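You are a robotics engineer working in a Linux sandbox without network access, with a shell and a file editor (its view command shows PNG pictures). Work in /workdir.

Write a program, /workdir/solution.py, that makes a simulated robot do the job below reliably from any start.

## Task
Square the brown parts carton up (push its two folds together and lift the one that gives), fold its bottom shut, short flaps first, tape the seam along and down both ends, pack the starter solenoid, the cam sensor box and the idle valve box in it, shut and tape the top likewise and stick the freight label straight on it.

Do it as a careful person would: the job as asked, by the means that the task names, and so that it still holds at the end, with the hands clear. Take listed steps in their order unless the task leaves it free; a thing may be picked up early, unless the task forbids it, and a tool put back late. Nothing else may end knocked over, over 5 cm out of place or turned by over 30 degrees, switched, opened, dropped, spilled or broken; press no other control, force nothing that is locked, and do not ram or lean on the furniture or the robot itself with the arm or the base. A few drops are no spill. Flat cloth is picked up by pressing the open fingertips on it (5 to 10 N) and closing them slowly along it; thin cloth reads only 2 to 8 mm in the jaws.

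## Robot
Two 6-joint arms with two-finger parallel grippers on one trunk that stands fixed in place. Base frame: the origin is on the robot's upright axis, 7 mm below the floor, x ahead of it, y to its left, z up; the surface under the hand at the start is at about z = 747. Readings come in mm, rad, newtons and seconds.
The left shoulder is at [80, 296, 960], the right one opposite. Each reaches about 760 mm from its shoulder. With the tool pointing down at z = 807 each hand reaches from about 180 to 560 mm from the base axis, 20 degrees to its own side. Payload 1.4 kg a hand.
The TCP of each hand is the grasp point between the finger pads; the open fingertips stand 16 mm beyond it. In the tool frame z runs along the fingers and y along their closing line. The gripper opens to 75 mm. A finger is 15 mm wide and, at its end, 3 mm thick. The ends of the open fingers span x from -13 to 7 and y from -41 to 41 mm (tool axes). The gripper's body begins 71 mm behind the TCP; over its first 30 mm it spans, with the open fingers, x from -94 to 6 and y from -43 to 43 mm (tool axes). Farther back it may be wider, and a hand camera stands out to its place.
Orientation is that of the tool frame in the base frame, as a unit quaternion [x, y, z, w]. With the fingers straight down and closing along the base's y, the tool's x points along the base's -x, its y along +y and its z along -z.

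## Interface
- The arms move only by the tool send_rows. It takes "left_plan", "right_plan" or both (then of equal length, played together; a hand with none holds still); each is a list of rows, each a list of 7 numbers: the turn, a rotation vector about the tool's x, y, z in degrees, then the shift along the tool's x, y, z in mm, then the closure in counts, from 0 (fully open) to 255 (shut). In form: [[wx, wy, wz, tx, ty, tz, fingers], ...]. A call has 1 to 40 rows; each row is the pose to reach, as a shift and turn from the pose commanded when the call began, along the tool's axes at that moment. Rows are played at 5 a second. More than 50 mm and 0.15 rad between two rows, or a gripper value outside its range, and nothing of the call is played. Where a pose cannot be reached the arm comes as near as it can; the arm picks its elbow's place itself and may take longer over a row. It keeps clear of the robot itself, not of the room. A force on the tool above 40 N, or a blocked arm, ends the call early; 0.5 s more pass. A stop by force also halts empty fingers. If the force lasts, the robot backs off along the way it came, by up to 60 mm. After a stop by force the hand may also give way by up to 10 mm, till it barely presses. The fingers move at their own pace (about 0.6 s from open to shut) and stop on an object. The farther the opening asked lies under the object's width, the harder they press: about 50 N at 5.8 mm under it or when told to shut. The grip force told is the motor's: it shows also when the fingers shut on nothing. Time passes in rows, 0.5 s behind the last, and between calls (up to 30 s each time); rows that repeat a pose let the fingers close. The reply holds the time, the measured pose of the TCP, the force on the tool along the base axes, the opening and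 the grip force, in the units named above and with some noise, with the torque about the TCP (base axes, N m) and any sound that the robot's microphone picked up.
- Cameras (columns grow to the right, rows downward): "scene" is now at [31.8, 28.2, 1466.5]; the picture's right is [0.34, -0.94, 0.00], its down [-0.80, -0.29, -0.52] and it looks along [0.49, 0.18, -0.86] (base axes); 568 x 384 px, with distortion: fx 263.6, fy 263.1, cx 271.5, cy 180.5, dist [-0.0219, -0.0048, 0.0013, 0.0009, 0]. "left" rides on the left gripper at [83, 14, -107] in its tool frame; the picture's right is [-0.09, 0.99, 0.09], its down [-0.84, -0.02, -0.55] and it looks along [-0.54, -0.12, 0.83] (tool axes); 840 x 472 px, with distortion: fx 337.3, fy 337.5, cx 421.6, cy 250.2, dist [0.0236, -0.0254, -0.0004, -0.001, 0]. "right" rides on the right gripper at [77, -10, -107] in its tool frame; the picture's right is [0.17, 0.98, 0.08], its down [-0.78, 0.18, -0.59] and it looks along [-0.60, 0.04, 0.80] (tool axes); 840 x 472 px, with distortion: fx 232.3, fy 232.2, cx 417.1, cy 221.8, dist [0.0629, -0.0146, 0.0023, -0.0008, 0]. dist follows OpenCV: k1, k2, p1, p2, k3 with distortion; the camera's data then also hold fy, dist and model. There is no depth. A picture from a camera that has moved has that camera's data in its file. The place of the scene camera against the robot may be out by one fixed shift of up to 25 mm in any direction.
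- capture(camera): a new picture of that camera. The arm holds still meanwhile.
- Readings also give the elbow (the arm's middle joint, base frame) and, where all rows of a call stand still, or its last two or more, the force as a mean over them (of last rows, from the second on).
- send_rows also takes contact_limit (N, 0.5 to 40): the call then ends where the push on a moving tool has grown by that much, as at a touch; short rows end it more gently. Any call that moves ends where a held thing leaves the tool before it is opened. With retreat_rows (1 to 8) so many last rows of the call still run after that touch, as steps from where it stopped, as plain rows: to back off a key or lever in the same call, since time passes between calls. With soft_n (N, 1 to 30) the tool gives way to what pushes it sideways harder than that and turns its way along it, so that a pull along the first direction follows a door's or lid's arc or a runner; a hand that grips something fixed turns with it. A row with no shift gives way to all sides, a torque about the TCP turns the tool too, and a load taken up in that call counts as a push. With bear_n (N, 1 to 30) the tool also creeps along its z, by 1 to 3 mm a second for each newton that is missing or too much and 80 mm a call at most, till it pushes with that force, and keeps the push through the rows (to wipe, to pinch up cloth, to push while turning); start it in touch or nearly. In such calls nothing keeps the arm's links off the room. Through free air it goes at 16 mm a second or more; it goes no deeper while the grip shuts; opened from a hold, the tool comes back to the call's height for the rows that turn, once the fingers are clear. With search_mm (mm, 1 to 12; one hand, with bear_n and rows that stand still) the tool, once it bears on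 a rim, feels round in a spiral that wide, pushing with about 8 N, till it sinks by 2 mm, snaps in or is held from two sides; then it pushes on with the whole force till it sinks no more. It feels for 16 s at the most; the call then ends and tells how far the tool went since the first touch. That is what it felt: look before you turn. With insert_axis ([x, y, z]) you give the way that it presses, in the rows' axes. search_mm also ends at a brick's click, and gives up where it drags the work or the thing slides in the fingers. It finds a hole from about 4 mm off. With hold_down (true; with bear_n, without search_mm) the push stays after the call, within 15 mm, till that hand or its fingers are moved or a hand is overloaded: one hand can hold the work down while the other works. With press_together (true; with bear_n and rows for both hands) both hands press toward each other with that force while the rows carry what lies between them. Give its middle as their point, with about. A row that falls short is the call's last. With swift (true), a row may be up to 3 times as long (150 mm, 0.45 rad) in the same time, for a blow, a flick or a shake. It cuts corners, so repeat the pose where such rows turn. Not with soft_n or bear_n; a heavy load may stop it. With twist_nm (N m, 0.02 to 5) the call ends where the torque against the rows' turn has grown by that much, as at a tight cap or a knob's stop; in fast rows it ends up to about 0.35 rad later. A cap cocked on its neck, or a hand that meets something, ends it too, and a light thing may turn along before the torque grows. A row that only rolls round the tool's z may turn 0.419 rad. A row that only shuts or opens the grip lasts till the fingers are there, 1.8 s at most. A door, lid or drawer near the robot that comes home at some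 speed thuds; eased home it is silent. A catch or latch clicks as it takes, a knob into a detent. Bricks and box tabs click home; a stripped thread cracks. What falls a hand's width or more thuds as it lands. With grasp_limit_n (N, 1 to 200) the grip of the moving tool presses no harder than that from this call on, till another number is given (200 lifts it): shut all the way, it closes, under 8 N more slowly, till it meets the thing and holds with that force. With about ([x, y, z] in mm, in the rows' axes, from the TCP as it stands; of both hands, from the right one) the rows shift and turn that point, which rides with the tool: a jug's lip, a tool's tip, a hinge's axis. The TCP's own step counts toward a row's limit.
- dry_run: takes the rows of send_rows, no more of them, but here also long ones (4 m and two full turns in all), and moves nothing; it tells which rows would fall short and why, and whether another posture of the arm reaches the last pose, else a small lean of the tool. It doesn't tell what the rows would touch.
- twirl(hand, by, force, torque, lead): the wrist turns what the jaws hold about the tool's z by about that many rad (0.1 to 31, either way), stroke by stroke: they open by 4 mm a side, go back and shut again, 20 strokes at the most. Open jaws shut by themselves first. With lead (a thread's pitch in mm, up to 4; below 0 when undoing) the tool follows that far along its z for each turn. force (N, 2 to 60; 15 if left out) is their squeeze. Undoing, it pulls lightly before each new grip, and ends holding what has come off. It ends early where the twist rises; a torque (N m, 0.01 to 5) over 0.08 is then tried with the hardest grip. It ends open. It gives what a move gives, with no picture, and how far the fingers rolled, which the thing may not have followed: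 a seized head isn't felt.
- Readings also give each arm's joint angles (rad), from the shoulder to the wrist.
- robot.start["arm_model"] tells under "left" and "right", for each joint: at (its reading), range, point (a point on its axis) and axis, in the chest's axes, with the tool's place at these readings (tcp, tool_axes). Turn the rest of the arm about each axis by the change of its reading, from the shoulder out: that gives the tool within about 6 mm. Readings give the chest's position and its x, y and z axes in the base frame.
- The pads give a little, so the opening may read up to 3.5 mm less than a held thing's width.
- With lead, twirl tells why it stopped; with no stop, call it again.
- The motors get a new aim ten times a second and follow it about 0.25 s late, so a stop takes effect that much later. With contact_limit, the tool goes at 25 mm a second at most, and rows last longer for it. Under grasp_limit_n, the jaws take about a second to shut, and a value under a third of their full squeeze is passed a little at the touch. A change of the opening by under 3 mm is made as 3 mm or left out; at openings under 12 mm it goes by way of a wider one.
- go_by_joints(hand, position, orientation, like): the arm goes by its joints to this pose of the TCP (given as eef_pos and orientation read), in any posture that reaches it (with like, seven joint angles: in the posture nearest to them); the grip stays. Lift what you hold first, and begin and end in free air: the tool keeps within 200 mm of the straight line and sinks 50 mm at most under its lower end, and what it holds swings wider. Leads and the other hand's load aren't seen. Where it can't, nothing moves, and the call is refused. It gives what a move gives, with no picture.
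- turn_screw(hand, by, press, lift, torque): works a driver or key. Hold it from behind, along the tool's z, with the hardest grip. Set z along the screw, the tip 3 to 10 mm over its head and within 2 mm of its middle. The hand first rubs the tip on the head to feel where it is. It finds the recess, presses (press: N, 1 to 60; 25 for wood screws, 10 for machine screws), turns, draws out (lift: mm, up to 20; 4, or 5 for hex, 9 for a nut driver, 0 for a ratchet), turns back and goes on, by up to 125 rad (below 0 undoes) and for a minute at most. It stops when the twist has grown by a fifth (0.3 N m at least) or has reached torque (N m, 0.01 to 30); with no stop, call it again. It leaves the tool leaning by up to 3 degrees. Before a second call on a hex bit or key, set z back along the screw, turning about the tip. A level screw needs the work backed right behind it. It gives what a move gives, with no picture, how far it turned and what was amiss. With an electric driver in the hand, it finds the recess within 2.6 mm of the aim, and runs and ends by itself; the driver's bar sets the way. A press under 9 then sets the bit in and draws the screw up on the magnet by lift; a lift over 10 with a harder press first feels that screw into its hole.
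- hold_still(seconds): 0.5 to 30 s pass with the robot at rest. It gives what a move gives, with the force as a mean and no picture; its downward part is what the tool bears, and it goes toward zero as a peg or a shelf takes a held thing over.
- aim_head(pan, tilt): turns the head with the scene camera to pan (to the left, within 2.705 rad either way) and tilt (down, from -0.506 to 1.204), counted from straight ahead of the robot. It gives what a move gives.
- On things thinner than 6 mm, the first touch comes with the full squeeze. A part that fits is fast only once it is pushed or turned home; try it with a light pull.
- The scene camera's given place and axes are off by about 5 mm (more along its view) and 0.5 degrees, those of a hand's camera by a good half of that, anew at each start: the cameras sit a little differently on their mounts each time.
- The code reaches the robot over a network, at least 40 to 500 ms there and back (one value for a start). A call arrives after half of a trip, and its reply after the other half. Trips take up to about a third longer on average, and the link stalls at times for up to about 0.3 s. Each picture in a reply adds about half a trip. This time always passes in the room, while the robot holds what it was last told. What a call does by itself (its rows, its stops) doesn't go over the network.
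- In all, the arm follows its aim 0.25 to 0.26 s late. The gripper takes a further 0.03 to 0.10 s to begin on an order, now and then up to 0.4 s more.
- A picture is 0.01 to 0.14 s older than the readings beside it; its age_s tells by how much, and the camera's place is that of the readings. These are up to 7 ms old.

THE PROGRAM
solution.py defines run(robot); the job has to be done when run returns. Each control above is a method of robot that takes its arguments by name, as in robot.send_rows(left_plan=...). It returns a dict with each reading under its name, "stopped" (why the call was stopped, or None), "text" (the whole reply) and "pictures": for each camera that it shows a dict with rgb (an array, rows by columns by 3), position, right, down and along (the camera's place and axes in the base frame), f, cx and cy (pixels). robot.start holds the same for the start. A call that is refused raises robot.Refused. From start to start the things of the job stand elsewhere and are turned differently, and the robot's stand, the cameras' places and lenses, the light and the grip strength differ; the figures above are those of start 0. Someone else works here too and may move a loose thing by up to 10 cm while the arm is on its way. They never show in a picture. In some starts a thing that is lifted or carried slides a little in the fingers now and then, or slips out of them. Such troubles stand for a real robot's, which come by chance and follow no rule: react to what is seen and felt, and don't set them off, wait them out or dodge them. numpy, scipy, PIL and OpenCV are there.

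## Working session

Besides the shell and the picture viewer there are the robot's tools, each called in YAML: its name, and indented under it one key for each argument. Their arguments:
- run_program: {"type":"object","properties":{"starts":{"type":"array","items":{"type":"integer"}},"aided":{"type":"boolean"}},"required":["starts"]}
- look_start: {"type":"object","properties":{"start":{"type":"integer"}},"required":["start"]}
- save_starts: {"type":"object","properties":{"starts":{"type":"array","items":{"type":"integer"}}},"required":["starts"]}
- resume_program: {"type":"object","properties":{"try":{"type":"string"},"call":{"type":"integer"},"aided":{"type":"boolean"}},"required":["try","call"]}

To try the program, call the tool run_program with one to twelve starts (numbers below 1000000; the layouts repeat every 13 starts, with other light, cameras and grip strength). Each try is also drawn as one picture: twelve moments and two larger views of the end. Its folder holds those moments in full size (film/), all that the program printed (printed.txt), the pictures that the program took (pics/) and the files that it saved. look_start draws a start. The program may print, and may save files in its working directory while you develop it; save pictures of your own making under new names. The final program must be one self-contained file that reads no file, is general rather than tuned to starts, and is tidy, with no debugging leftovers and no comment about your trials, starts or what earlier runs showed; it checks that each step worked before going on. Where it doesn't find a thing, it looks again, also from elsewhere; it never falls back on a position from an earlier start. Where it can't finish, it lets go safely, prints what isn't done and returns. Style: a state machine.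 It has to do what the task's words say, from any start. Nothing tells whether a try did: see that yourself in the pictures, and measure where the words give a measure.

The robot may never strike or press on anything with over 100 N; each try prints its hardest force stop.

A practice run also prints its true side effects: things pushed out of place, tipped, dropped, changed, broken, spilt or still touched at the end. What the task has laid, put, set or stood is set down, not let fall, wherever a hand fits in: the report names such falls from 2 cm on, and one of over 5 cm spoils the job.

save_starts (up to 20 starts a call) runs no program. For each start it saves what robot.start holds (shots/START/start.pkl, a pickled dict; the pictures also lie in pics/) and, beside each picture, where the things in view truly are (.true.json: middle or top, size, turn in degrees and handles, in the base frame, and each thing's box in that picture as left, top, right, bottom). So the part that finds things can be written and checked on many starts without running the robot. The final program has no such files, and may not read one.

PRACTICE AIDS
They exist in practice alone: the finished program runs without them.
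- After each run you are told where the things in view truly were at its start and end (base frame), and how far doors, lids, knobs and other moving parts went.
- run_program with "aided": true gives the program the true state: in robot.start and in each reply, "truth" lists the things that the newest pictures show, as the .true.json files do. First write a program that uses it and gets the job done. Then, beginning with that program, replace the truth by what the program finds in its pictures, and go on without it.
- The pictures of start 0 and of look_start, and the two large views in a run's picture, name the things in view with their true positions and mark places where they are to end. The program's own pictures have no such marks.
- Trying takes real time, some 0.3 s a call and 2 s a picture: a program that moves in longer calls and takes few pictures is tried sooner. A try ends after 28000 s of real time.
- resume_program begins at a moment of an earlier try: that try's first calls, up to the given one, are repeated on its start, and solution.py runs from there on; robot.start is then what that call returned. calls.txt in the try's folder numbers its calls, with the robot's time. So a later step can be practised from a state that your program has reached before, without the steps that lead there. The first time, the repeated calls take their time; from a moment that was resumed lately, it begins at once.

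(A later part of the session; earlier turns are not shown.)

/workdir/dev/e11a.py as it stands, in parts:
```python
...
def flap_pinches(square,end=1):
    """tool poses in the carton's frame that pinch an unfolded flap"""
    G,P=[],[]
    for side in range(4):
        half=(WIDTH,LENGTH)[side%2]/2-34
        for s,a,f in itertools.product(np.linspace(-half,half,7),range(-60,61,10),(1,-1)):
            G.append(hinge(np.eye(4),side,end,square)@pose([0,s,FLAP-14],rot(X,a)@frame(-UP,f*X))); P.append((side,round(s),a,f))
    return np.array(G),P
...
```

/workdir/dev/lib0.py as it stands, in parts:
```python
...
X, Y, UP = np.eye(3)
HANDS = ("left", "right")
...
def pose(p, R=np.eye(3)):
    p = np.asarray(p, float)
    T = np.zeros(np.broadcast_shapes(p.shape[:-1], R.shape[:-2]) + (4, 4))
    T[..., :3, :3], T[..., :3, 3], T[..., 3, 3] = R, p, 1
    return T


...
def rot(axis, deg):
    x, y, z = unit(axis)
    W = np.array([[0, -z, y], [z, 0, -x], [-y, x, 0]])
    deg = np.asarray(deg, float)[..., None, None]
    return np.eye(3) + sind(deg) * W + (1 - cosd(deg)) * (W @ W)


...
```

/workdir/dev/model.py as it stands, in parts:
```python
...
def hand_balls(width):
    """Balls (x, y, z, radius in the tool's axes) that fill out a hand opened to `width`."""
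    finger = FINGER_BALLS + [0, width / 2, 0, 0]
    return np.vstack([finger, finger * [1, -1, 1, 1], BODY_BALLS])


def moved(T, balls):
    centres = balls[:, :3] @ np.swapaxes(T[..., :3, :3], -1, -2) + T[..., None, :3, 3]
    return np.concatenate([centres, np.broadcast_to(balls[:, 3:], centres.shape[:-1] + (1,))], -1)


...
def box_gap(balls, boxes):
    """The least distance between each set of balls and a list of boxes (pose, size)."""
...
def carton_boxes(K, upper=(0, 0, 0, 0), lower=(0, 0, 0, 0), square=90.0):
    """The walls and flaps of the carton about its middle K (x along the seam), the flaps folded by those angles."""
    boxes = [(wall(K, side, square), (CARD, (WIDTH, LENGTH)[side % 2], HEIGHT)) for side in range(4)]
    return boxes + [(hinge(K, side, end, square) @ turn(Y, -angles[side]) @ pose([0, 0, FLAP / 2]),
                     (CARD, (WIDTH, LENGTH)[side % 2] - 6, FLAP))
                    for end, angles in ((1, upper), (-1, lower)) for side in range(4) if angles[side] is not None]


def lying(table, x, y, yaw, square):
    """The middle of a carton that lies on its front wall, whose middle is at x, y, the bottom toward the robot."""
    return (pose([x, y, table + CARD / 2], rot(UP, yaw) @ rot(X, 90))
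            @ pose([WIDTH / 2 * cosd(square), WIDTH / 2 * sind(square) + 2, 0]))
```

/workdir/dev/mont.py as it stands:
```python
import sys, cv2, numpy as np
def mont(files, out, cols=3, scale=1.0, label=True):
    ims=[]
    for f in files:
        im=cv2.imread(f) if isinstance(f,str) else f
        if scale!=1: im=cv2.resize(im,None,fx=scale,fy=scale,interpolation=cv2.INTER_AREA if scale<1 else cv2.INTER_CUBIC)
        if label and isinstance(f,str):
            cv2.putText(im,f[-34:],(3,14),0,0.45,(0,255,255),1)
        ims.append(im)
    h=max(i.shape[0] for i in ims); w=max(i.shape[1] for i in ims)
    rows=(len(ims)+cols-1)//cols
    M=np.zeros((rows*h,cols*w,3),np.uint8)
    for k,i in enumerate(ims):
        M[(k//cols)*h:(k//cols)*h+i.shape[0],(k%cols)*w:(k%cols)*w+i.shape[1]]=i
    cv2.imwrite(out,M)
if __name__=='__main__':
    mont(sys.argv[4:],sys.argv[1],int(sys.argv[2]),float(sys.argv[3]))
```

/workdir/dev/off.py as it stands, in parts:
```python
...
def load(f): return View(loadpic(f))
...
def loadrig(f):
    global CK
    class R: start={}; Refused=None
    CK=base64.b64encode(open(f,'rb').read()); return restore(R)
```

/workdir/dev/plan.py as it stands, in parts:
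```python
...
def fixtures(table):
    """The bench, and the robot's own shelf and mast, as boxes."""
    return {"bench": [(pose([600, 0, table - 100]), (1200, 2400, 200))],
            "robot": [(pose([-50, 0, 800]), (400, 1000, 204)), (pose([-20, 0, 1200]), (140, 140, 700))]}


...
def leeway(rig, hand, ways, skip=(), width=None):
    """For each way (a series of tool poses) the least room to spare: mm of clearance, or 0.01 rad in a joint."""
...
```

```bash
cd /workdir && cat dev/calib.py dev/e10.py dev/e11a.py dev/off.py dev/fake.py dev/build.py
```

```text
SURVEY = np.array([[-0.4, 0.0, 1.7, 1.3, 1.3, -1.2], [0.6, 0.3, 1.9, 0.8, 2.3, -1.6], [0.5, 0.2, 1.8, 0.9, 1.4, -1.0],
                   [0.3, 0.5, 1.1, 1.2, 1.4, -0.9], [0.1, 0.1, 1.9, 0.5, 1.7, 0.0], [0.3, 0.65, 1.1, 1.4, 2.0, 1.1],
                   [0.0, 0.85, 1.1, 1.4, 0.9, 1.2], [0.5, -0.3, 2.1, 0.8, 1.8, 1.6], [-0.4, 0.5, 1.75, 0.6, 0.9, 1.6],
                   [-0.4, 0.35, 1.95, 1.0, 0.8, 1.0]])
ARM_SPREAD = np.r_[2, 2, 2, 4, 3, 5, 10, 10, 6, 0.7, 0.7, 0.2, 3, 3, 3, 0.4, 0.4, 0.4]
SCENE_SPREAD = np.r_[14, 14, 14, 0.6, 0.6, 0.6, 12]


def level_grid(x0, x1, y0, y1, z, step):
    """Points of a level plane, laid out like a map seen from the robot."""
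    x, y = np.meshgrid(np.arange(x1, x0, -step), np.arange(y1, y0, -step), indexing="ij")
    return np.dstack([x, y, np.full(x.shape, z)]).astype(float)


def bench_texture(view, grid):
    grey = np.log(cv2.cvtColor(view.rgb, cv2.COLOR_RGB2GRAY).astype(np.float32) + 10)
    top = view.sample(grid, np.dstack([grey, np.ones_like(grey)]))
    band = cv2.GaussianBlur(top[..., 0], (0, 0), 1.0) - cv2.GaussianBlur(top[..., 0], (0, 0), 5.0)
    return np.clip(band, -0.1, 0.1), cv2.erode((top[..., 1] > 0.99).astype(np.uint8), np.ones((9, 9))) > 0


def patch_matches(view, texture, bare, grid, reach, least):
    """Where patches of the bench, as a hand camera sees them, lie in the scene camera's map."""
    half, step = 12, grid[0, 0, 0] - grid[1, 0, 0]
    seen, valid = bench_texture(view, grid)
    padded = cv2.copyMakeBorder(texture, reach, reach, reach, reach, cv2.BORDER_CONSTANT)
    pairs = []
    for i in range(half, grid.shape[0] - half, half):
        for j in range(half, grid.shape[1] - half, half):
            if unit(grid[i, j] - view.T[:3, 3])[2] > -0.4 or not valid[i - half:i + half, j - half:j + half].all():
                continue
            m = cv2.matchTemplate(padded[i - half:i + half + 2 * reach, j - half:j + half + 2 * reach],
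                                  seen[i - half:i + half, j - half:j + half], cv2.TM_CCOEFF_NORMED)
            _, best, _, (b, a) = cv2.minMaxLoc(m)
            row, col = i + a - reach, j + b - reach
            if best < least or not (0 < a < 2 * reach and 0 < b < 2 * reach):
                continue
            if 0 <= row < bare.shape[0] and 0 <= col < bare.shape[1] and bare[row, col]:
                da = 0.5 * (m[a - 1, b] - m[a + 1, b]) / (m[a - 1, b] - 2 * best + m[a + 1, b] - 1e-9)
                db = 0.5 * (m[a, b - 1] - m[a, b + 1]) / (m[a, b - 1] - 2 * best + m[a, b + 1] - 1e-9)
                pairs.append((grid[row, col] - step * vec(da, db, 0), grid[i, j]))
    return np.array(pairs).reshape(-1, 2, 3)


def register(view, texture, bare, grid):
    """Places a hand camera on the bench's pattern; gives the matched bench points and their pixels."""
    for reach, least, tolerance in ((35, 0.5, 5.0), (6, 0.65, 2.0), (3, 0.7, 1.3)):
        pairs = patch_matches(view, texture, bare, grid, reach, least)
        if len(pairs) < 15:
            return None
        _, good = cv2.findHomography(pairs[:, 1, :2], pairs[:, 0, :2], cv2.RANSAC, tolerance, maxIters=5000)
        if good is None or good.sum() < 15:
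            return None
        pairs = pairs[good.ravel() > 0]
        points, pixels, T = pairs[:, 0], view.project(pairs[:, 1]), view.T
        x = refine(lambda x: (view.project(points, T @ small_pose(x)) - pixels).ravel(),
                   np.zeros(6), [30, 30, 30, 8, 8, 8])
        view.T = T @ small_pose(x)
    keep = np.linspace(0, len(points) - 1, min(len(points), 60)).astype(int)
    return (points[keep], pixels[keep]) if len(points) >= 25 else None


def calibrate(rig):
    """Fits both arms, the scene camera and the bench's height to one another. Gives each arm's misfits in pixels."""
    scene = rig.raw_view("scene")
    grid = level_grid(160, 860, -700, 560, rig.table, 2.0)
    texture, bare = bench_texture(scene, grid)
    tint = np.log(cv2.GaussianBlur(scene.sample(grid), (0, 0), 3).astype(np.float32) + 8)
    tint = tint[..., 0] - tint[..., 2]
    bare &= cv2.erode((np.abs(tint - np.median(tint[bare])) < 0.25).astype(np.uint8), np.ones((17, 17))) > 0
    shots = []
    for hand, arm in rig.arms.items():
        for q in SURVEY:
            rig.swing(rest=4, **{hand: q})
            view = rig.raw_view(hand)
            joints = ik(hand, view.T @ inv(arm.mount))[0]
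            found = register(view, texture, bare, grid)
            if found:
                shots.append((hand, joints, view, found[0] - scene.T[:3, 3], found[1]))
        rig.swing(rest=0, **{hand: PARK})

    def misfits(x):
        eye, turn = scene.T[:3, 3] + x[:3], small_pose(x)[:3, :3]
        for hand, joints, view, rays, pixels in shots:
            rays = rays @ turn.T
            points = eye + rays * ((rig.table + x[6] - eye[2]) / rays[:, 2:])
            error = x[7:25] if hand == "left" else x[25:]
            yield (view.project(points, rig.arms[hand].camera(joints, error)) - pixels).ravel()

    if not shots:
        return {h: [] for h in HANDS}
    x = refine(lambda x: 0.4 * np.concatenate(list(misfits(x))), np.zeros(43),
               np.r_[SCENE_SPREAD, ARM_SPREAD, ARM_SPREAD], rounds=10, soft=0.4)
    left = [float(np.sqrt(np.mean(m ** 2))) for m in misfits(x)]
    rig.scene_error, rig.table = x[:6], rig.table + x[6]
    rig.arms["left"].error, rig.arms["right"].error = x[7:25], x[25:]
    return {h: [m for m, shot in zip(left, shots) if shot[0] == h] for h in HANDS}
TIP=vec(-1,0,16)
def main(robot):
    rig=Rig(Spy(robot))
    rig.swing(left=PARK,right=PARK); rig.robot.aim_head(pan=-0.1,tilt=1.05); m=calibrate(rig); log({h:(len(x),round(max(x),1)) for h,x in m.items()},rig.table)
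    p,sh,card,bench=find_flat_carton(snap(rig,'flat'),rig.table); log(p,sh); checkpoint('cal',rig,p=p,card=card,bench=bench)
    C=pose([*p[:2],rig.table],rot(UP,p[2]))@pose([-115,0,0])   # origin at left fold
    u,v=C[:3,0],C[:3,1]; P=lambda a,b,c:apply(C,[a,b,c])
    def tilt(deg): return frame(rot(v,deg)@-UP,-u)   # + : fingers point toward -u
    rig.swing(grips=dict(left=SHUT,right=SHUT),left=tip_at(P(-12,0,100),tilt(-30)),right=tip_at(P(400,0,100),tilt(0)))
    rig.move(left=pushing(tip_at(P(-12,0,0),tilt(-33)),-1*UP),right=tip_at(P(402,0,-2),tilt(0)),rest=2)
    def fold(th): return P(230+160*math.cos(math.radians(th))+1,0,160*math.sin(math.radians(th))+3)
    def keys(th,F,down=2):
        a=P(-3,0,0); d=unit(fold(th)-a); s=min(9+th*0.15,18)
        return pushing(tip_at(a,tilt(-min(42,max(33,th-70)))),F*u*(d@u)-down*UP,a),pushing(tip_at(fold(th),tilt(-min(25,max(0,th-30)*0.35)),(0,3+s*0.2,16-s)),-F*d,fold(th))
    def go(*K,left=True):
        k=[keys(*x) for x in K]
        rig.move(speed=80,right=[x[1] for x in k],**(dict(left=[x[0] for x in k]) if left else {}))
    go((2,4),(6,6),(6,24),(10,22),(15,18),(22,13),(30,9)); state(rig,30)
    go((45,6),(60,5),(75,4),(90,4),(100,4),(110,4)); state(rig,110)
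    rig.move(left=tip_at(P(-90,0,110),tilt(-42)))
    go((125,4),(140,4),left=False); rig.robot.hold_still(seconds=3)
    go(*[(th,0) for th in (140,125,110,95,80,65)],left=False)
    rig.swing(left=PARK,right=PARK); vw=snap(rig,'sq')
    p,sh=fit_outline([(vw,likeness(vw,card,bench))],lambda p:box_edges(carton_boxes(lying(rig.table,*p),square=p[3])),np.r_[p,90],(20,20,5,10)); state(rig,(p,sh),[])
    checkpoint('sq',rig,p=p,card=card,bench=bench)
    A=lying(rig.table,*p)@turn(X,-90); u=A[:3,0]
    rig.room['carton']=carton_boxes(A@turn(X,90))
    def rep(tag):
        rig.look(); t=rig.robot.truth
        log(tag,*[I(apply(inv(A)@rig.tool(h),TIP)) for h in HANDS],[t[h+' wall']['centre'][2] if h+' wall' in rig.robot.fresh else None for h in HANDS],I(rig.force('left')),I(rig.force('right')),angles(rig.robot))
    for grip,gam,tw in ((SHUT,30,0),):
        def T(h,up=0,out=0):
            n=SIDE[h]*u; R=frame(n*cosd(gam)-UP*sind(gam),np.cross(n,-UP))@rot(UP,-tw*SIDE[h]); return tip_at(A[:3,3]-(117+out)*n+up*UP,R,TIP)
        for h in HANDS: travel(rig,h,T(h,0,15),grip)
        for up,F in ((0,0),(0,4),(-15,4),(15,4),(0,4)):
            rig.move(speed=40,**{h:pushing(T(h,up),F*SIDE[h]*u,apply(T(h,up),TIP)) for h in HANDS},rest=2); rep((up,F))
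        rig.move(speed=60,**{h:[T(h),T(h,0,15)] for h in HANDS})
import itertools
TIP=vec(-1,0,16)
def flap_pinches(square,end=1):
    """tool poses in the carton's frame that pinch an unfolded flap"""
    G,P=[],[]
    for side in range(4):
        half=(WIDTH,LENGTH)[side%2]/2-34
        for s,a,f in itertools.product(np.linspace(-half,half,7),range(-60,61,10),(1,-1)):
            G.append(hinge(np.eye(4),side,end,square)@pose([0,s,FLAP-14],rot(X,a)@frame(-UP,f*X))); P.append((side,round(s),a,f))
    return np.array(G),P
def best_pinch(rig,A,B,square,hands=HANDS):
    G,P=flap_pinches(square); back=pose([0,0,-45])
    own=carton_boxes(np.eye(4),square=square); out=[]
    fit=np.array([box_gap(moved(np.array([g,g@back]),hand_balls(34)),own).min() for g in G])
    for h in hands:
        W=np.stack([A@G@back,A@G,pose(40*UP)@A@G,pose(25*UP)@B@G,B@G,B@G@back],1)
        s=np.minimum(leeway(rig,h,W,('carton','arm'),34),3*fit); i=np.argmax(s); out.append((round(s[i]),h,P[i],G[i]))
    return out
for _f in 'lib0 vis0 rig calib model plan see devlib'.split(): exec(compile(open(f'/workdir/dev/{_f}.py').read(),f'/workdir/dev/{_f}.py','exec'))
import json,glob,sys,os,time
sys.path.insert(0,'/workdir/dev')
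from mont import mont
os.system('rm -f /tmp/m.jpg')
def loadpic(f):
    d=json.load(open(f[:-4]+'.json')); d['rgb']=cv2.imread(f)[...,::-1]; return d
def load(f): return View(loadpic(f))
def loadsnap(f):
    v=View.__new__(View); v.__dict__.update(pickle.load(open(f[:-4]+'.pkl','rb'))); v.rgb=cv2.imread(f)[...,::-1].copy(); return v
def loadrig(f):
    global CK
    class R: start={}; Refused=None
    CK=base64.b64encode(open(f,'rb').read()); return restore(R)
"""dry run of solution.py on an ideal robot: catches crashes and unreachable poses"""
import os,pickle,sys
G={'__name__':'s'}; exec(compile(open('/workdir/solution.py').read(),'/workdir/solution.py','exec'),G); globals().update(G)
os.makedirs('/tmp/fake',exist_ok=True); os.chdir('/tmp/fake'); os.system('rm -f *; touch log.txt')
class Fake:
    class Refused(Exception): pass
    def __init__(s):
        d=pickle.loads(base64.b64decode(CK)); s.start=pickle.load(open('/workdir/shots/8/start.pkl','rb')); s.T={h:d['rig']['arms'][h]['command'] for h in HANDS}; s.o={h:75 for h in HANDS}; s.rows=0
    def rep(s,**k):
        r=dict(stopped=None,text='clock',clock=s.rows/5)
        for h in HANDS: r.update({h+'_eef_pos':s.T[h][:3,3],h+'_orientation':Rot.from_matrix(s.T[h][:3,:3]).as_quat(),h+'_ft_force':[0,0,0],h+'_moment':[0,0,0],h+'_opening':s.o[h],h+'_grip_force':0})
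        return r
    hold_still=aim_head=rep
    def capture(s,camera): return dict(pictures=s.start['pictures'],text='clock')
    def send_rows(s,**k):
        for h in HANDS:
            T0=s.T[h]
            for r in k.get(h+'_plan',[]):
                T=T0@small_pose(np.r_[r[3:6],r[:3]]); D=inv(s.T[h])@T
                assert np.linalg.norm(D[:3,3])<50 and np.linalg.norm(rotvec(D[:3,:3]))<.15,'row too long'
                s.T[h]=T; s.o[h]=max(21,75*(1-r[6]/255))
        s.rows+=3+len(k.get('left_plan') or k['right_plan']); return s.rep()
G['state']=lambda *a,**k:None
f=Fake(); run(f); t=open('log.txt').read(); print('fake:',t.strip()[-700:],f.rows/5,'s')
import sys,base64,os,pickle
# build.py experiment.py [checkpoint.pkl]
parts=[p for p in 'lib0 vis0 rig calib model plan see'.split() if os.path.exists(f'/workdir/dev/{p}.py')]
src='\n\n'.join(open(f'/workdir/dev/{p}.py').read() for p in parts+['devlib'])
if len(sys.argv)>2:
    b=open(sys.argv[2],'rb').read(); src+='\nCK=%r\n'%base64.b64encode(b).decode(); print('call',pickle.loads(b)['n'])
open('/workdir/solution.py','w').write(src+'\n\n'+'\n'.join(open(f).read() for f in sys.argv[1].split(',')))
```

```bash
cd /workdir && python3 -c "
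import pickle
d=pickle.load(open('dev/lay.pkl','rb'))
for k,t in d[8].items(): print(k,{a:b for a,b in t.items() if a not in ('name','box')})
"; ls shots/8 shots/8/pics runs/013_start8 runs/013_start8/film runs/002_start1 runs/002_start1/*
```

```text
brown parts carton {'centre': [378.0, -123.0, 734.0], 'size': [230.0, 101.0, 4.0], 'yaw': -96.0, 'tilt': 0, 'foot_top_z': [732.0, 736.0]}
starter solenoid {'centre': [320.0, 281.0, 756.0], 'size': [97.0, 50.0, 46.0], 'yaw': 68.0, 'tilt': 0, 'foot_top_z': [733.0, 779.0]}
brown parts carton inside {'top': [334.0, -118.0, 816.0], 'size': [218.0, 148.0], 'yaw': -96.0}
cam sensor box {'centre': [309.0, 148.0, 752.0], 'size': [98.0, 44.0, 39.0], 'yaw': 46.0, 'tilt': 0, 'foot_top_z': [732.0, 772.0]}
idle valve box {'centre': [412.0, 137.0, 757.0], 'size': [74.0, 54.0, 49.0], 'yaw': 110.0, 'tilt': 0, 'foot_top_z': [732.0, 782.0]}
freight label {'centre': [549.0, 137.0, 808.0], 'size': [76.0, 114.0, 0.0], 'yaw': -69.0, 'tilt': 0, 'foot_top_z': [807.0, 808.0]}
label feeder {'centre': [574.0, 146.0, 770.0], 'size': [120.0, 118.0, 75.0], 'yaw': -69.0, 'tilt': 0, 'foot_top_z': [732.0, 807.0]}
red tape gun {'centre': [470.0, -464.0, 761.0], 'size': [307.0, 125.0, 58.0], 'yaw': -20.0, 'tilt': 0, 'foot_top_z': [732.0, 790.0], 'handles': [[377.0, -448.0, 761.0]]}
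runs/002_start1:
pics

runs/002_start1/pics:
000_left.json
000_left.png
000_right.json
000_right.png
000_scene.json
000_scene.png

runs/013_start8:
calls.txt
ck_sq.pkl
film
film.png
log.txt
pics
printed.txt
s_064_sq.pkl
s_064_sq.png
solution.py

runs/013_start8/film:
00_117s.png
01_117s.png
02_117s.png
03_117s.png
04_117s.png
05_125s.png
06_125s.png
07_125s.png
08_125s.png
09_125s.png
10_125s.png
11_125s.png

shots/8:
pics
start.pkl

shots/8/pics:
000_left.json
000_left.png
000_left.true.json
000_right.json
000_right.png
000_right.true.json
000_scene.json
000_scene.png
000_scene.true.json
```

View /workdir/runs/013_start8/film.png

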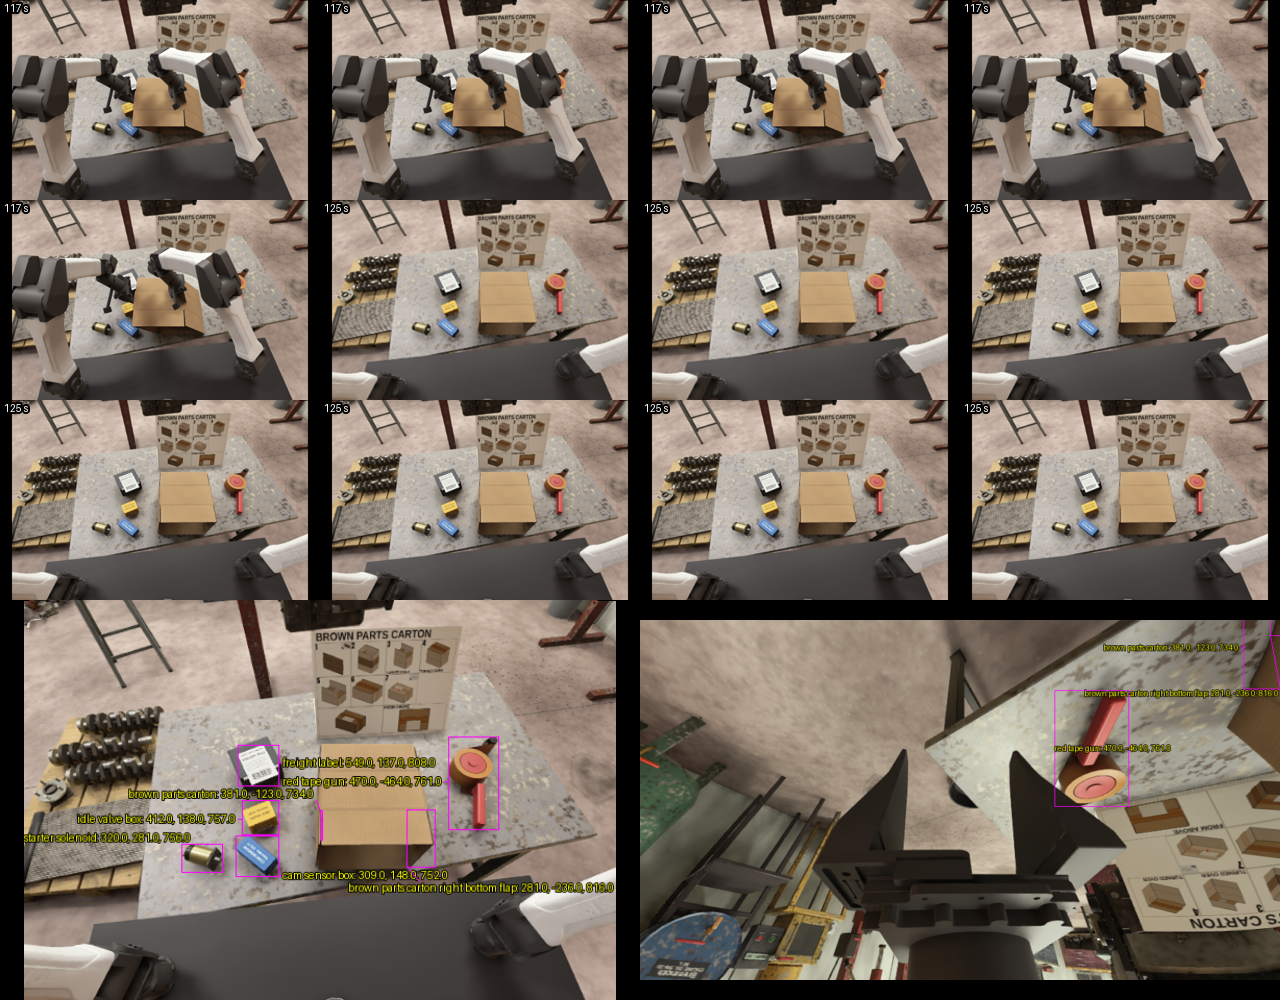

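```bash
cd /workdir && python3 -c "
import json
d=json.load(open('shots/8/pics/000_scene.true.json'))
for t in (d if isinstance(d,list) else d.get('things',d)): print(t)
"; ls pics; ls /tmp/*.png /tmp/*.jpg 2>/dev/null
```

```text
{'name': 'brown parts carton', 'centre': [378.0, -123.0, 734.0], 'size': [230.0, 101.0, 4.0], 'yaw': -96.0, 'tilt': 0, 'foot_top_z': [732.0, 736.0]}
{'name': 'starter solenoid', 'centre': [320.0, 281.0, 756.0], 'size': [97.0, 50.0, 46.0], 'yaw': 68.0, 'tilt': 0, 'foot_top_z': [733.0, 779.0], 'box': [189, 213, 224, 242]}
{'name': 'brown parts carton inside', 'top': [334.0, -118.0, 816.0], 'size': [218.0, 148.0], 'yaw': -96.0}
{'name': 'cam sensor box', 'centre': [309.0, 148.0, 752.0], 'size': [98.0, 44.0, 39.0], 'yaw': 46.0, 'tilt': 0, 'foot_top_z': [732.0, 772.0], 'box': [237, 216, 274, 257]}
{'name': 'idle valve box', 'centre': [412.0, 137.0, 757.0], 'size': [74.0, 54.0, 49.0], 'yaw': 110.0, 'tilt': 0, 'foot_top_z': [732.0, 782.0], 'box': [250, 187, 280, 217]}
{'name': 'freight label', 'centre': [549.0, 137.0, 808.0], 'size': [76.0, 114.0, 0.0], 'yaw': -69.0, 'tilt': 0, 'foot_top_z': [807.0, 808.0], 'box': [257, 135, 289, 170]}
{'name': 'brown parts carton left wall', 'centre': [382.0, -88.0, 741.0], 'moves': 'turns', 'axis': [-0.99, 0.1, 0.0], 'pivot': [374.0, -167.0, 742.0], 'now': 2.0, 'shut_open': [90.0, 0.0], 'box': [313, 202, 375, 244]}
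{'name': 'brown parts carton front bottom flap', 'centre': [287.0, -113.0, 734.0], 'handles': [[259.0, -73.0, 734.0]], 'moves': 'turns', 'axis': [0.1, 0.99, 0.0], 'pivot': [328.0, -117.0, 734.0], 'now': 0.0, 'shut_open': [90.0, 0.0], 'box': [308, 246, 396, 282]}
{'name': 'brown parts carton left bottom flap', 'centre': [295.0, -79.0, 741.0], 'handles': [[260.0, -101.0, 742.0]], 'moves': 'turns', 'axis': [-0.1, -0.99, 0.03], 'pivot': [335.0, -83.0, 741.0], 'now': 0.0, 'shut_open': [90.0, 0.0], 'box': [308, 233, 372, 273]}
{'name': 'brown parts carton back wall', 'centre': [362.0, -282.0, 744.0], 'moves': 'turns', 'axis': [-0.99, 0.1, 0.0], 'pivot': [350.0, -396.0, 742.0], 'now': 178.0, 'shut_open': [90.0, 0.0], 'box': [372, 211, 462, 264]}
{'name': 'brown parts carton front top flap', 'centre': [469.0, -132.0, 734.0], 'handles': [[501.0, -135.0, 734.0]], 'moves': 'turns', 'axis': [-0.1, -0.99, 0.0], 'pivot': [429.0, -128.0, 734.0], 'now': 0.0, 'shut_open': [90.0, 0.0], 'box': [325, 179, 378, 212]}
{'name': 'brown parts carton left top flap', 'centre': [469.0, -97.0, 741.0], 'handles': [[501.0, -100.0, 741.0]], 'moves': 'turns', 'axis': [0.1, 0.99, -0.03], 'pivot': [428.0, -92.0, 741.0], 'now': 0.0, 'shut_open': [90.0, 0.0], 'box': [319, 180, 375, 212]}
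{'name': 'brown parts carton back bottom flap', 'centre': [271.0, -272.0, 744.0], 'handles': [[235.0, -306.0, 744.0]], 'moves': 'turns', 'axis': [-0.1, -0.99, 0.0], 'pivot': [312.0, -277.0, 744.0], 'now': 0.0, 'shut_open': [90.0, 0.0], 'box': [371, 245, 464, 295]}
{'name': 'brown parts carton back top flap', 'centre': [453.0, -291.0, 744.0], 'handles': [[485.0, -294.0, 744.0]], 'moves': 'turns', 'axis': [0.1, 0.99, 0.0], 'pivot': [412.0, -287.0, 744.0], 'now': 0.0, 'shut_open': [90.0, 0.0], 'box': [376, 188, 458, 227]}
{'name': 'label feeder', 'centre': [574.0, 146.0, 770.0], 'size': [120.0, 118.0, 75.0], 'yaw': -69.0, 'tilt': 0, 'foot_top_z': [732.0, 807.0], 'box': [255, 128, 294, 177]}
{'name': 'red tape gun', 'centre': [470.0, -464.0, 761.0], 'size': [307.0, 125.0, 58.0], 'yaw': -20.0, 'tilt': 0, 'foot_top_z': [732.0, 790.0], 'handles': [[377.0, -448.0, 761.0]], 'box': [455, 166, 514, 257]}
/tmp/a.jpg
/tmp/m2.jpg
```

```bash
cd /workdir && ls runs/003_start8 runs/004_start8 runs/005_start8 | head -90 | tr '\n' ' '
```

```text
runs/003_start8: calls.txt film film.png pics printed.txt solution.py  runs/004_start8: calls.txt film film.png pics printed.txt solution.py  runs/005_start8: calls.txt film film.png log.pkl pics printed.txt solution.py 
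```

```bash
cd /workdir && ls runs/003_start8/pics/*.png runs/004_start8/pics/*.png | tr '\n' ' '; python3 dev/mont.py /tmp/m.jpg 5 0.36 runs/004_start8/pics/*.png
```

```text
runs/003_start8/pics/000_left.png runs/003_start8/pics/000_right.png runs/003_start8/pics/000_scene.png runs/003_start8/pics/004_scene.png runs/003_start8/pics/008_left.png runs/003_start8/pics/010_left.png runs/003_start8/pics/014_right.png runs/003_start8/pics/016_right.png runs/003_start8/pics/018_right.png runs/003_start8/pics/020_right.png runs/004_start8/pics/000_left.png runs/004_start8/pics/000_right.png runs/004_start8/pics/000_scene.png runs/004_start8/pics/004_right.png runs/004_start8/pics/008_right.png runs/004_start8/pics/011_right.png runs/004_start8/pics/015_right.png runs/004_start8/pics/018_right.png runs/004_start8/pics/022_right.png runs/004_start8/pics/025_right.png runs/004_start8/pics/029_right.png runs/004_start8/pics/031_right.png runs/004_start8/pics/033_right.png runs/004_start8/pics/036_right.png runs/004_start8/pics/040_left.png runs/004_start8/pics/044_left.png runs/004_start8/pics/047_left.png runs/004_start8/pics/052_scene.png runs/004_start8/pics/054_scene.png runs/004_start8/pics/057_scene.png runs/004_start8/pics/059_scene.png runs/004_start8/pics/062_scene.png runs/004_start8/pics/064_scene.png 
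```

View /tmp/m.jpg

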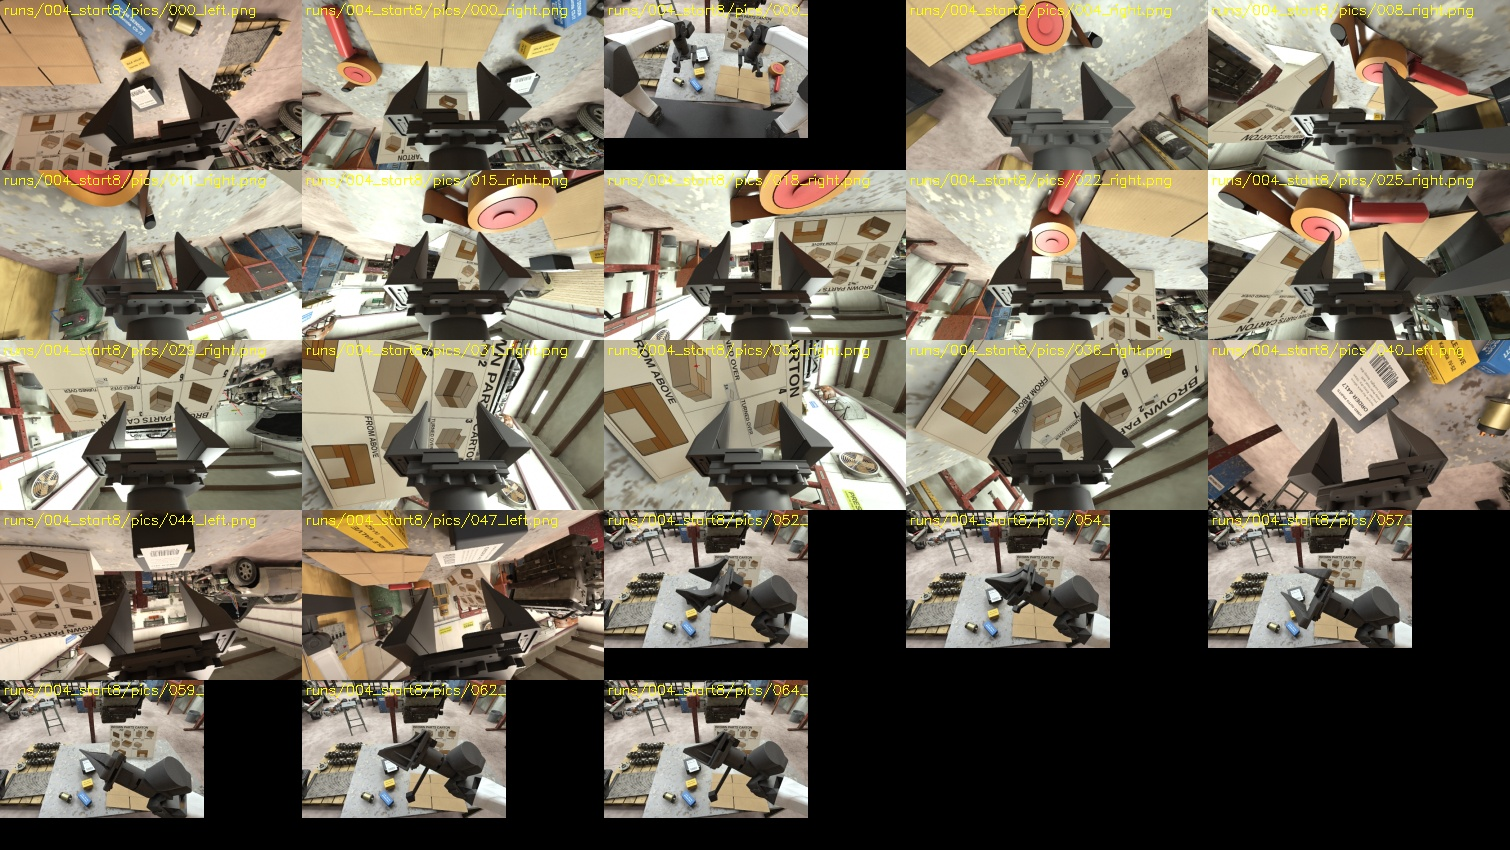

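```bash
cd /workdir && python3 -c "
import cv2,numpy as np
p='runs/004_start8/pics/'
a=cv2.imread(p+'004_right.png')[:220,170:610]; b=cv2.imread(p+'025_right.png')[:220,80:520]; c=cv2.imread(p+'015_right.png')[:220,290:730]
top=cv2.resize(np.hstack([a,b,c]),None,fx=1.15,fy=1.15)
d=cv2.rotate(cv2.imread(p+'031_right.png')[:330,100:700],cv2.ROTATE_90_COUNTERCLOCKWISE); e=cv2.rotate(cv2.imread(p+'033_right.png')[:400,0:600],cv2.ROTATE_90_COUNTERCLOCKWISE); f=cv2.rotate(cv2.imread(p+'036_right.png')[:330,150:750],cv2.ROTATE_90_COUNTERCLOCKWISE)
bot=np.hstack([d,e,f]); W=top.shape[1]; bot=cv2.copyMakeBorder(bot,0,0,0,W-bot.shape[1],0)
cv2.imwrite('/tmp/m.jpg',np.vstack([top,bot]))"
```

```text
(no output)
```

View /tmp/m.jpg

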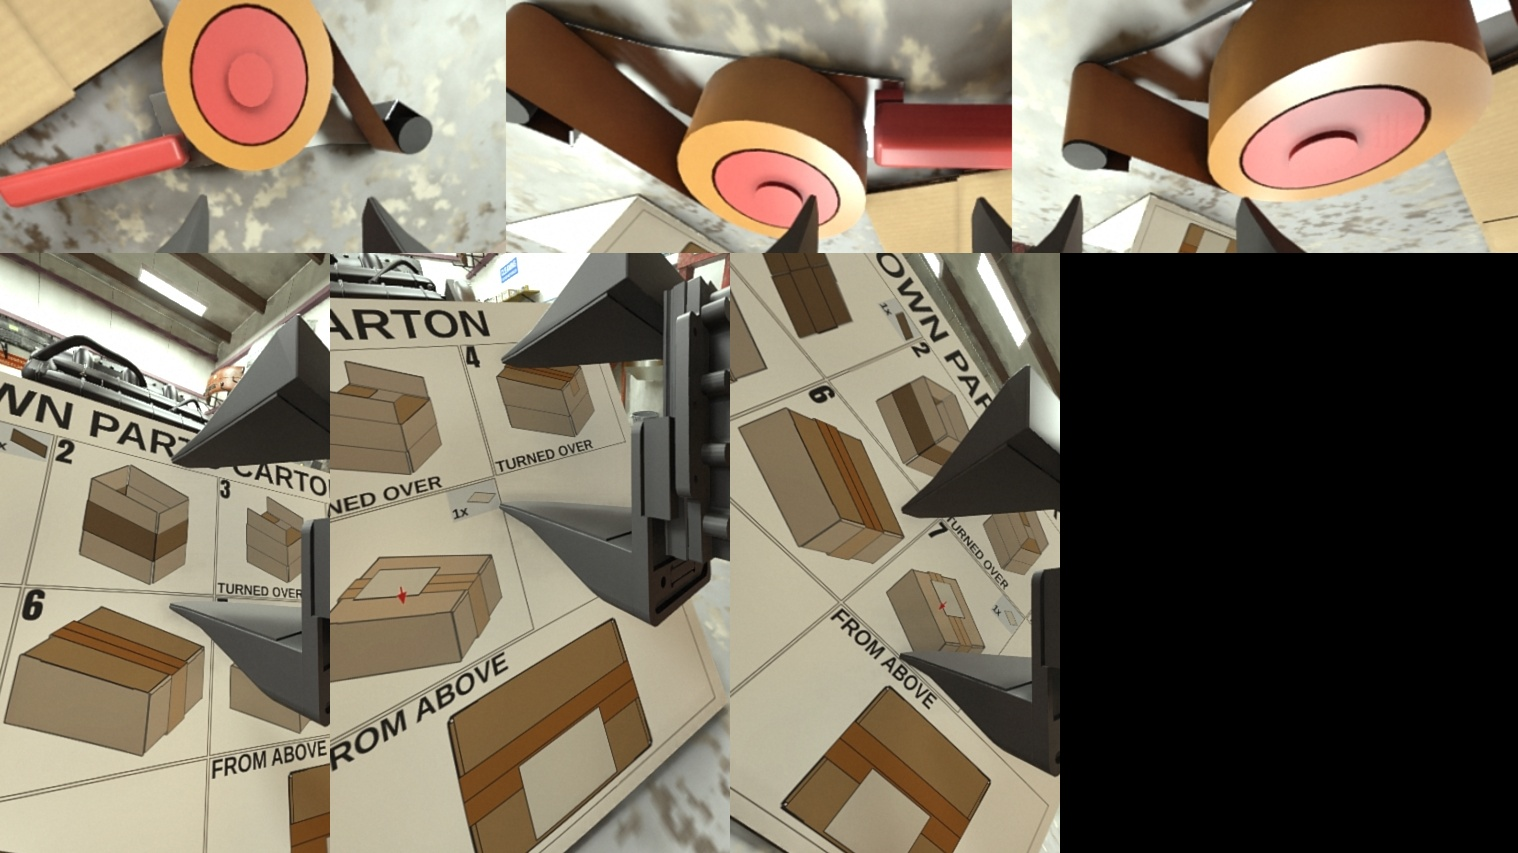

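```bash
cd /workdir && cat > /tmp/s1.py <<'E'
exec(open('/workdir/dev/off.py').read()); exec(open('/workdir/dev/e11a.py').read())
rig,more=loadrig('/workdir/runs/013_start8/ck_sq.pkl')
rig.room=fixtures(rig.table)
L=[(471,-12,-106),(507,-181,-121),(365,-111,-109),(473,-12,-85),(457,-135,-73),(498,-122,-95),(500,-105,-112),(504,-144,-112),(378,-123,-96),(380,-138,-95),(407,10,-108),(411,-131,-90),(414,-91,-92)]
G,P=flap_pinches(90); back=pose([0,0,-45]); own=carton_boxes(np.eye(4))
fit=np.array([box_gap(moved(np.array([g,g@back]),hand_balls(34)),own).min() for g in G])
keep=fit>2; G=G[keep]; P=[p for p,k in zip(P,keep) if k]; fit=fit[keep]; print(len(G))
yaws=list(range(-180,180,15))
E={h:np.array([leeway(rig,h,np.stack([pose(25*UP)@B@G,B@G,B@G@back],1),('arm',),34) for B in [pose([430,-100,rig.table+131],rot(UP,y)) for y in yaws]]) for h in HANDS}
for i,l in enumerate(L):
    A=lying(rig.table,*l,90)
    for h in HANDS:
        s=leeway(rig,h,np.stack([A@G@back,A@G,pose(40*UP)@A@G],1),('arm',),34)
        t=np.minimum(E[h],s); b=np.unravel_index(np.argmax(t),t.shape)
        print(i,h[0],round(s.max()),' '.join('%2d'%max(0,x) if x>0 else ' .' for x in t.max(1)),yaws[b[0]],P[b[1]])
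E
python3 /tmp/s1.py
```

```text
404
0 l 13  .  .  .  .  .  .  .  .  .  .  .  9  .  .  .  .  .  .  .  .  .  .  .  . -15 (2, 0, 20, 1)
0 r 25 21  9  .  .  .  .  .  .  .  .  .  .  .  .  . 22 24 24 24 24 24 24 24 24 60 (2, 31, 50, -1)
1 l 27  .  .  .  .  .  . 11 14 14 14 14 14 14 14  .  .  .  .  .  .  .  .  .  . -75 (1, 54, -60, 1)
1 r 32 14 11  5  0  .  .  .  .  .  .  .  .  .  .  . 22 31 31 31 31 31 31 31 29 60 (2, 0, 40, -1)
2 l -1  .  .  .  .  .  .  .  .  .  .  .  .  .  .  .  .  .  .  .  .  .  .  .  . -15 (2, 0, 10, 1)
2 r 1  .  .  .  .  .  .  .  .  .  .  .  .  .  .  .  .  1  1  1  1  1  1  1  1 60 (2, -31, 60, -1)
3 l 4  .  .  .  .  .  .  .  .  .  .  .  .  .  .  .  .  .  .  .  .  .  .  .  . 30 (0, -31, -50, 1)
3 r 11  7  8  .  .  .  .  .  .  .  .  .  .  .  .  .  .  .  .  .  .  .  .  .  . -165 (0, 0, -20, -1)
4 l 7  .  .  .  .  .  .  .  .  .  .  7  7  7  7  7  7  7  4  .  .  .  .  .  . -30 (2, 31, 60, -1)
4 r -2  .  .  .  .  .  .  .  .  .  .  .  .  .  .  .  .  .  .  .  .  .  .  .  . -30 (3, -81, 40, -1)
5 l 21  .  .  .  .  .  .  .  .  .  .  .  9  .  .  .  .  .  1  .  .  .  .  .  . -15 (2, 0, 20, 1)
5 r 21  .  .  .  .  .  .  .  .  .  .  .  .  .  .  . 11  4  .  .  .  .  .  .  . 45 (2, 0, 20, 1)
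6 l 21  .  .  .  .  .  .  .  .  .  .  .  9  .  .  .  .  .  .  .  .  .  .  .  . -15 (2, 0, 20, 1)
6 r 28  8  7  .  .  .  .  .  .  .  .  .  .  .  .  . 22 27 27 27 27 27 27 27 26 60 (2, 15, 40, -1)
7 l 27  .  .  .  .  .  .  .  0  0  0  0  9  0  0  .  .  .  .  .  .  .  .  .  . -15 (2, 0, 20, 1)
7 r 21  7  8  .  .  .  .  .  .  .  .  .  .  .  .  . 20 20 20 20 20 20 20 20 20 45 (2, 31, 50, -1)
8 l 0  .  .  .  .  .  .  .  .  .  .  .  .  .  .  .  .  .  .  .  .  .  .  .  . -30 (1, 54, -20, 1)
8 r 0  .  .  .  .  .  .  .  .  .  .  .  .  .  .  .  .  .  .  .  .  .  .  .  . -180 (0, -46, -20, 1)
9 l 0  .  .  .  .  .  .  .  .  .  .  .  .  .  .  .  .  .  .  .  .  .  .  .  . 15 (0, -31, -60, 1)
9 r 0  .  .  .  .  .  .  .  .  .  .  .  .  .  .  .  .  .  .  .  .  .  .  .  . -60 (3, 54, 20, 1)
10 l -1  .  .  .  .  .  .  .  .  .  .  .  .  .  .  .  .  .  .  .  .  .  .  .  . 75 (1, 27, 20, 1)
10 r 5  4  .  .  .  .  .  .  .  .  .  .  .  .  .  .  4  4  4  4  4  4  4  4  4 -180 (2, 31, 60, -1)
11 l -2  .  .  .  .  .  .  .  .  .  .  .  .  .  .  .  .  .  .  .  .  .  .  .  . -90 (3, 27, 30, -1)
11 r 5  2  .  .  .  .  .  .  .  .  .  .  .  .  .  .  2  5  5  5  5  5  5  5  5 60 (2, -31, 60, -1)
12 l -1  .  .  .  .  .  .  .  .  .  .  .  .  .  .  .  .  .  .  .  .  .  .  .  . -30 (1, 0, -30, 1)
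12 r 12  3  .  .  .  .  .  .  .  .  .  .  .  .  .  .  8 11 11 11 11 11 11 11 11 60 (2, -31, 60, -1)
```

```bash
cd /workdir && cat > /tmp/s2.py <<'E'
exec(open('/workdir/dev/off.py').read()); exec(open('/workdir/dev/e11a.py').read())
rig,more=loadrig('/workdir/runs/013_start8/ck_sq.pkl')
rig.room=fixtures(rig.table)
G,P=flap_pinches(90); back=pose([0,0,-40]); own=carton_boxes(np.eye(4))
fit=np.array([box_gap(moved(np.array([g,g@back]),hand_balls(34)),own).min() for g in G])
keep=fit>2; G=G[keep]; P=[p for p,k in zip(P,keep) if k]; fit=fit[keep]
h='right'
B=pose([440,-100,rig.table+131],rot(UP,105)); E=leeway(rig,h,np.stack([pose(25*UP)@B@G,B@G,B@G@back],1),('arm',),34)
for yaw in (-95,-105,-115,-125,-140):
  print('yaw',yaw)
  for x in (480,440,400,370):
    row=[]
    for y in (0,-60,-120,-180):
        A=lying(rig.table,x,y,yaw,90)
        s=np.minimum(E,leeway(rig,h,np.stack([A@G@back,A@G,pose(40*UP)@A@G],1),('arm',),34)); b=np.argmax(s); row.append('%3d %-18s'%(s[b],P[b]))
    print(x,*row)
E
python3 /tmp/s2.py
```

```text
yaw -95
480  11 (2, 31, 50, -1)      4 (2, 31, 50, -1)     -2 (1, 0, -10, -1)     -2 (1, 27, -20, -1)  
440  19 (2, -31, 60, -1)    14 (2, 31, 60, -1)      8 (2, 15, 50, -1)      0 (2, 31, 50, -1)   
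400   0 (2, 15, 60, -1)      4 (2, -31, 60, -1)     4 (2, -31, 60, -1)     4 (2, -31, 60, -1)  
370  -8 (1, 54, 10, 1)      -9 (1, 27, 10, -1)      0 (0, 31, -50, 1)      0 (1, -54, -10, -1) 
yaw -105
480  18 (0, 46, -40, 1)     24 (2, 15, 40, -1)     16 (2, 31, 50, -1)      6 (2, 31, 50, -1)   
440  22 (2, 31, 60, -1)     31 (2, 31, 60, -1)     27 (2, 15, 50, -1)     19 (2, -31, 40, -1)  
400  12 (2, 31, 60, -1)     15 (2, 15, 60, -1)     22 (2, -31, 60, -1)    24 (2, -31, 60, -1)  
370   0 (2, -46, 30, -1)    -3 (2, -31, 60, -1)    -3 (2, -31, 60, -1)     0 (0, 0, -30, 1)    
yaw -115
480  34 (0, 31, -60, 1)     31 (0, -31, -60, 1)    38 (2, -15, 30, -1)    26 (2, 15, 40, -1)   
440  -3 (0, 31, -60, 1)     30 (2, 31, 60, -1)     42 (2, 15, 50, -1)     39 (2, -15, 40, -1)  
400 -12 (0, 46, -10, 1)     30 (2, 31, 60, -1)     35 (2, 15, 60, -1)     42 (2, 15, 60, -1)   
370 -10 (2, 31, 60, -1)     15 (2, 31, 60, -1)     20 (2, 31, 60, -1)     21 (2, -31, 60, -1)  
yaw -125
480  32 (0, 31, -60, 1)     32 (0, 31, -60, 1)     32 (0, 31, -60, 1)     47 (2, -15, 40, -1)  
440  -1 (0, -15, -20, 1)    -5 (0, 31, -60, 1)     38 (2, 31, 60, -1)     52 (2, 0, 50, -1)    
400  -1 (0, 46, -30, 1)     -3 (2, 31, 60, -1)     38 (2, 31, 60, -1)     54 (2, 0, 60, -1)    
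370   0 (0, 15, -30, 1)      5 (2, 31, 60, -1)     36 (2, 31, 60, -1)     44 (2, 15, 60, -1)   
yaw -140
480  24 (0, -31, -60, 1)    41 (0, -15, -60, 1)    44 (0, -15, -60, 1)    45 (0, 31, -60, 1)   
440   6 (0, 31, -60, 1)      6 (0, 31, -60, 1)      6 (0, 31, -60, 1)     22 (2, 31, 60, -1)   
400  -1 (0, 0, -50, 1)      -2 (0, 31, -40, 1)     -1 (0, 46, -30, 1)     31 (2, 31, 60, -1)   
370  -3 (0, 0, -50, 1)      -1 (0, 15, -40, 1)      0 (2, 31, 60, -1)     34 (2, 31, 60, -1)   
```

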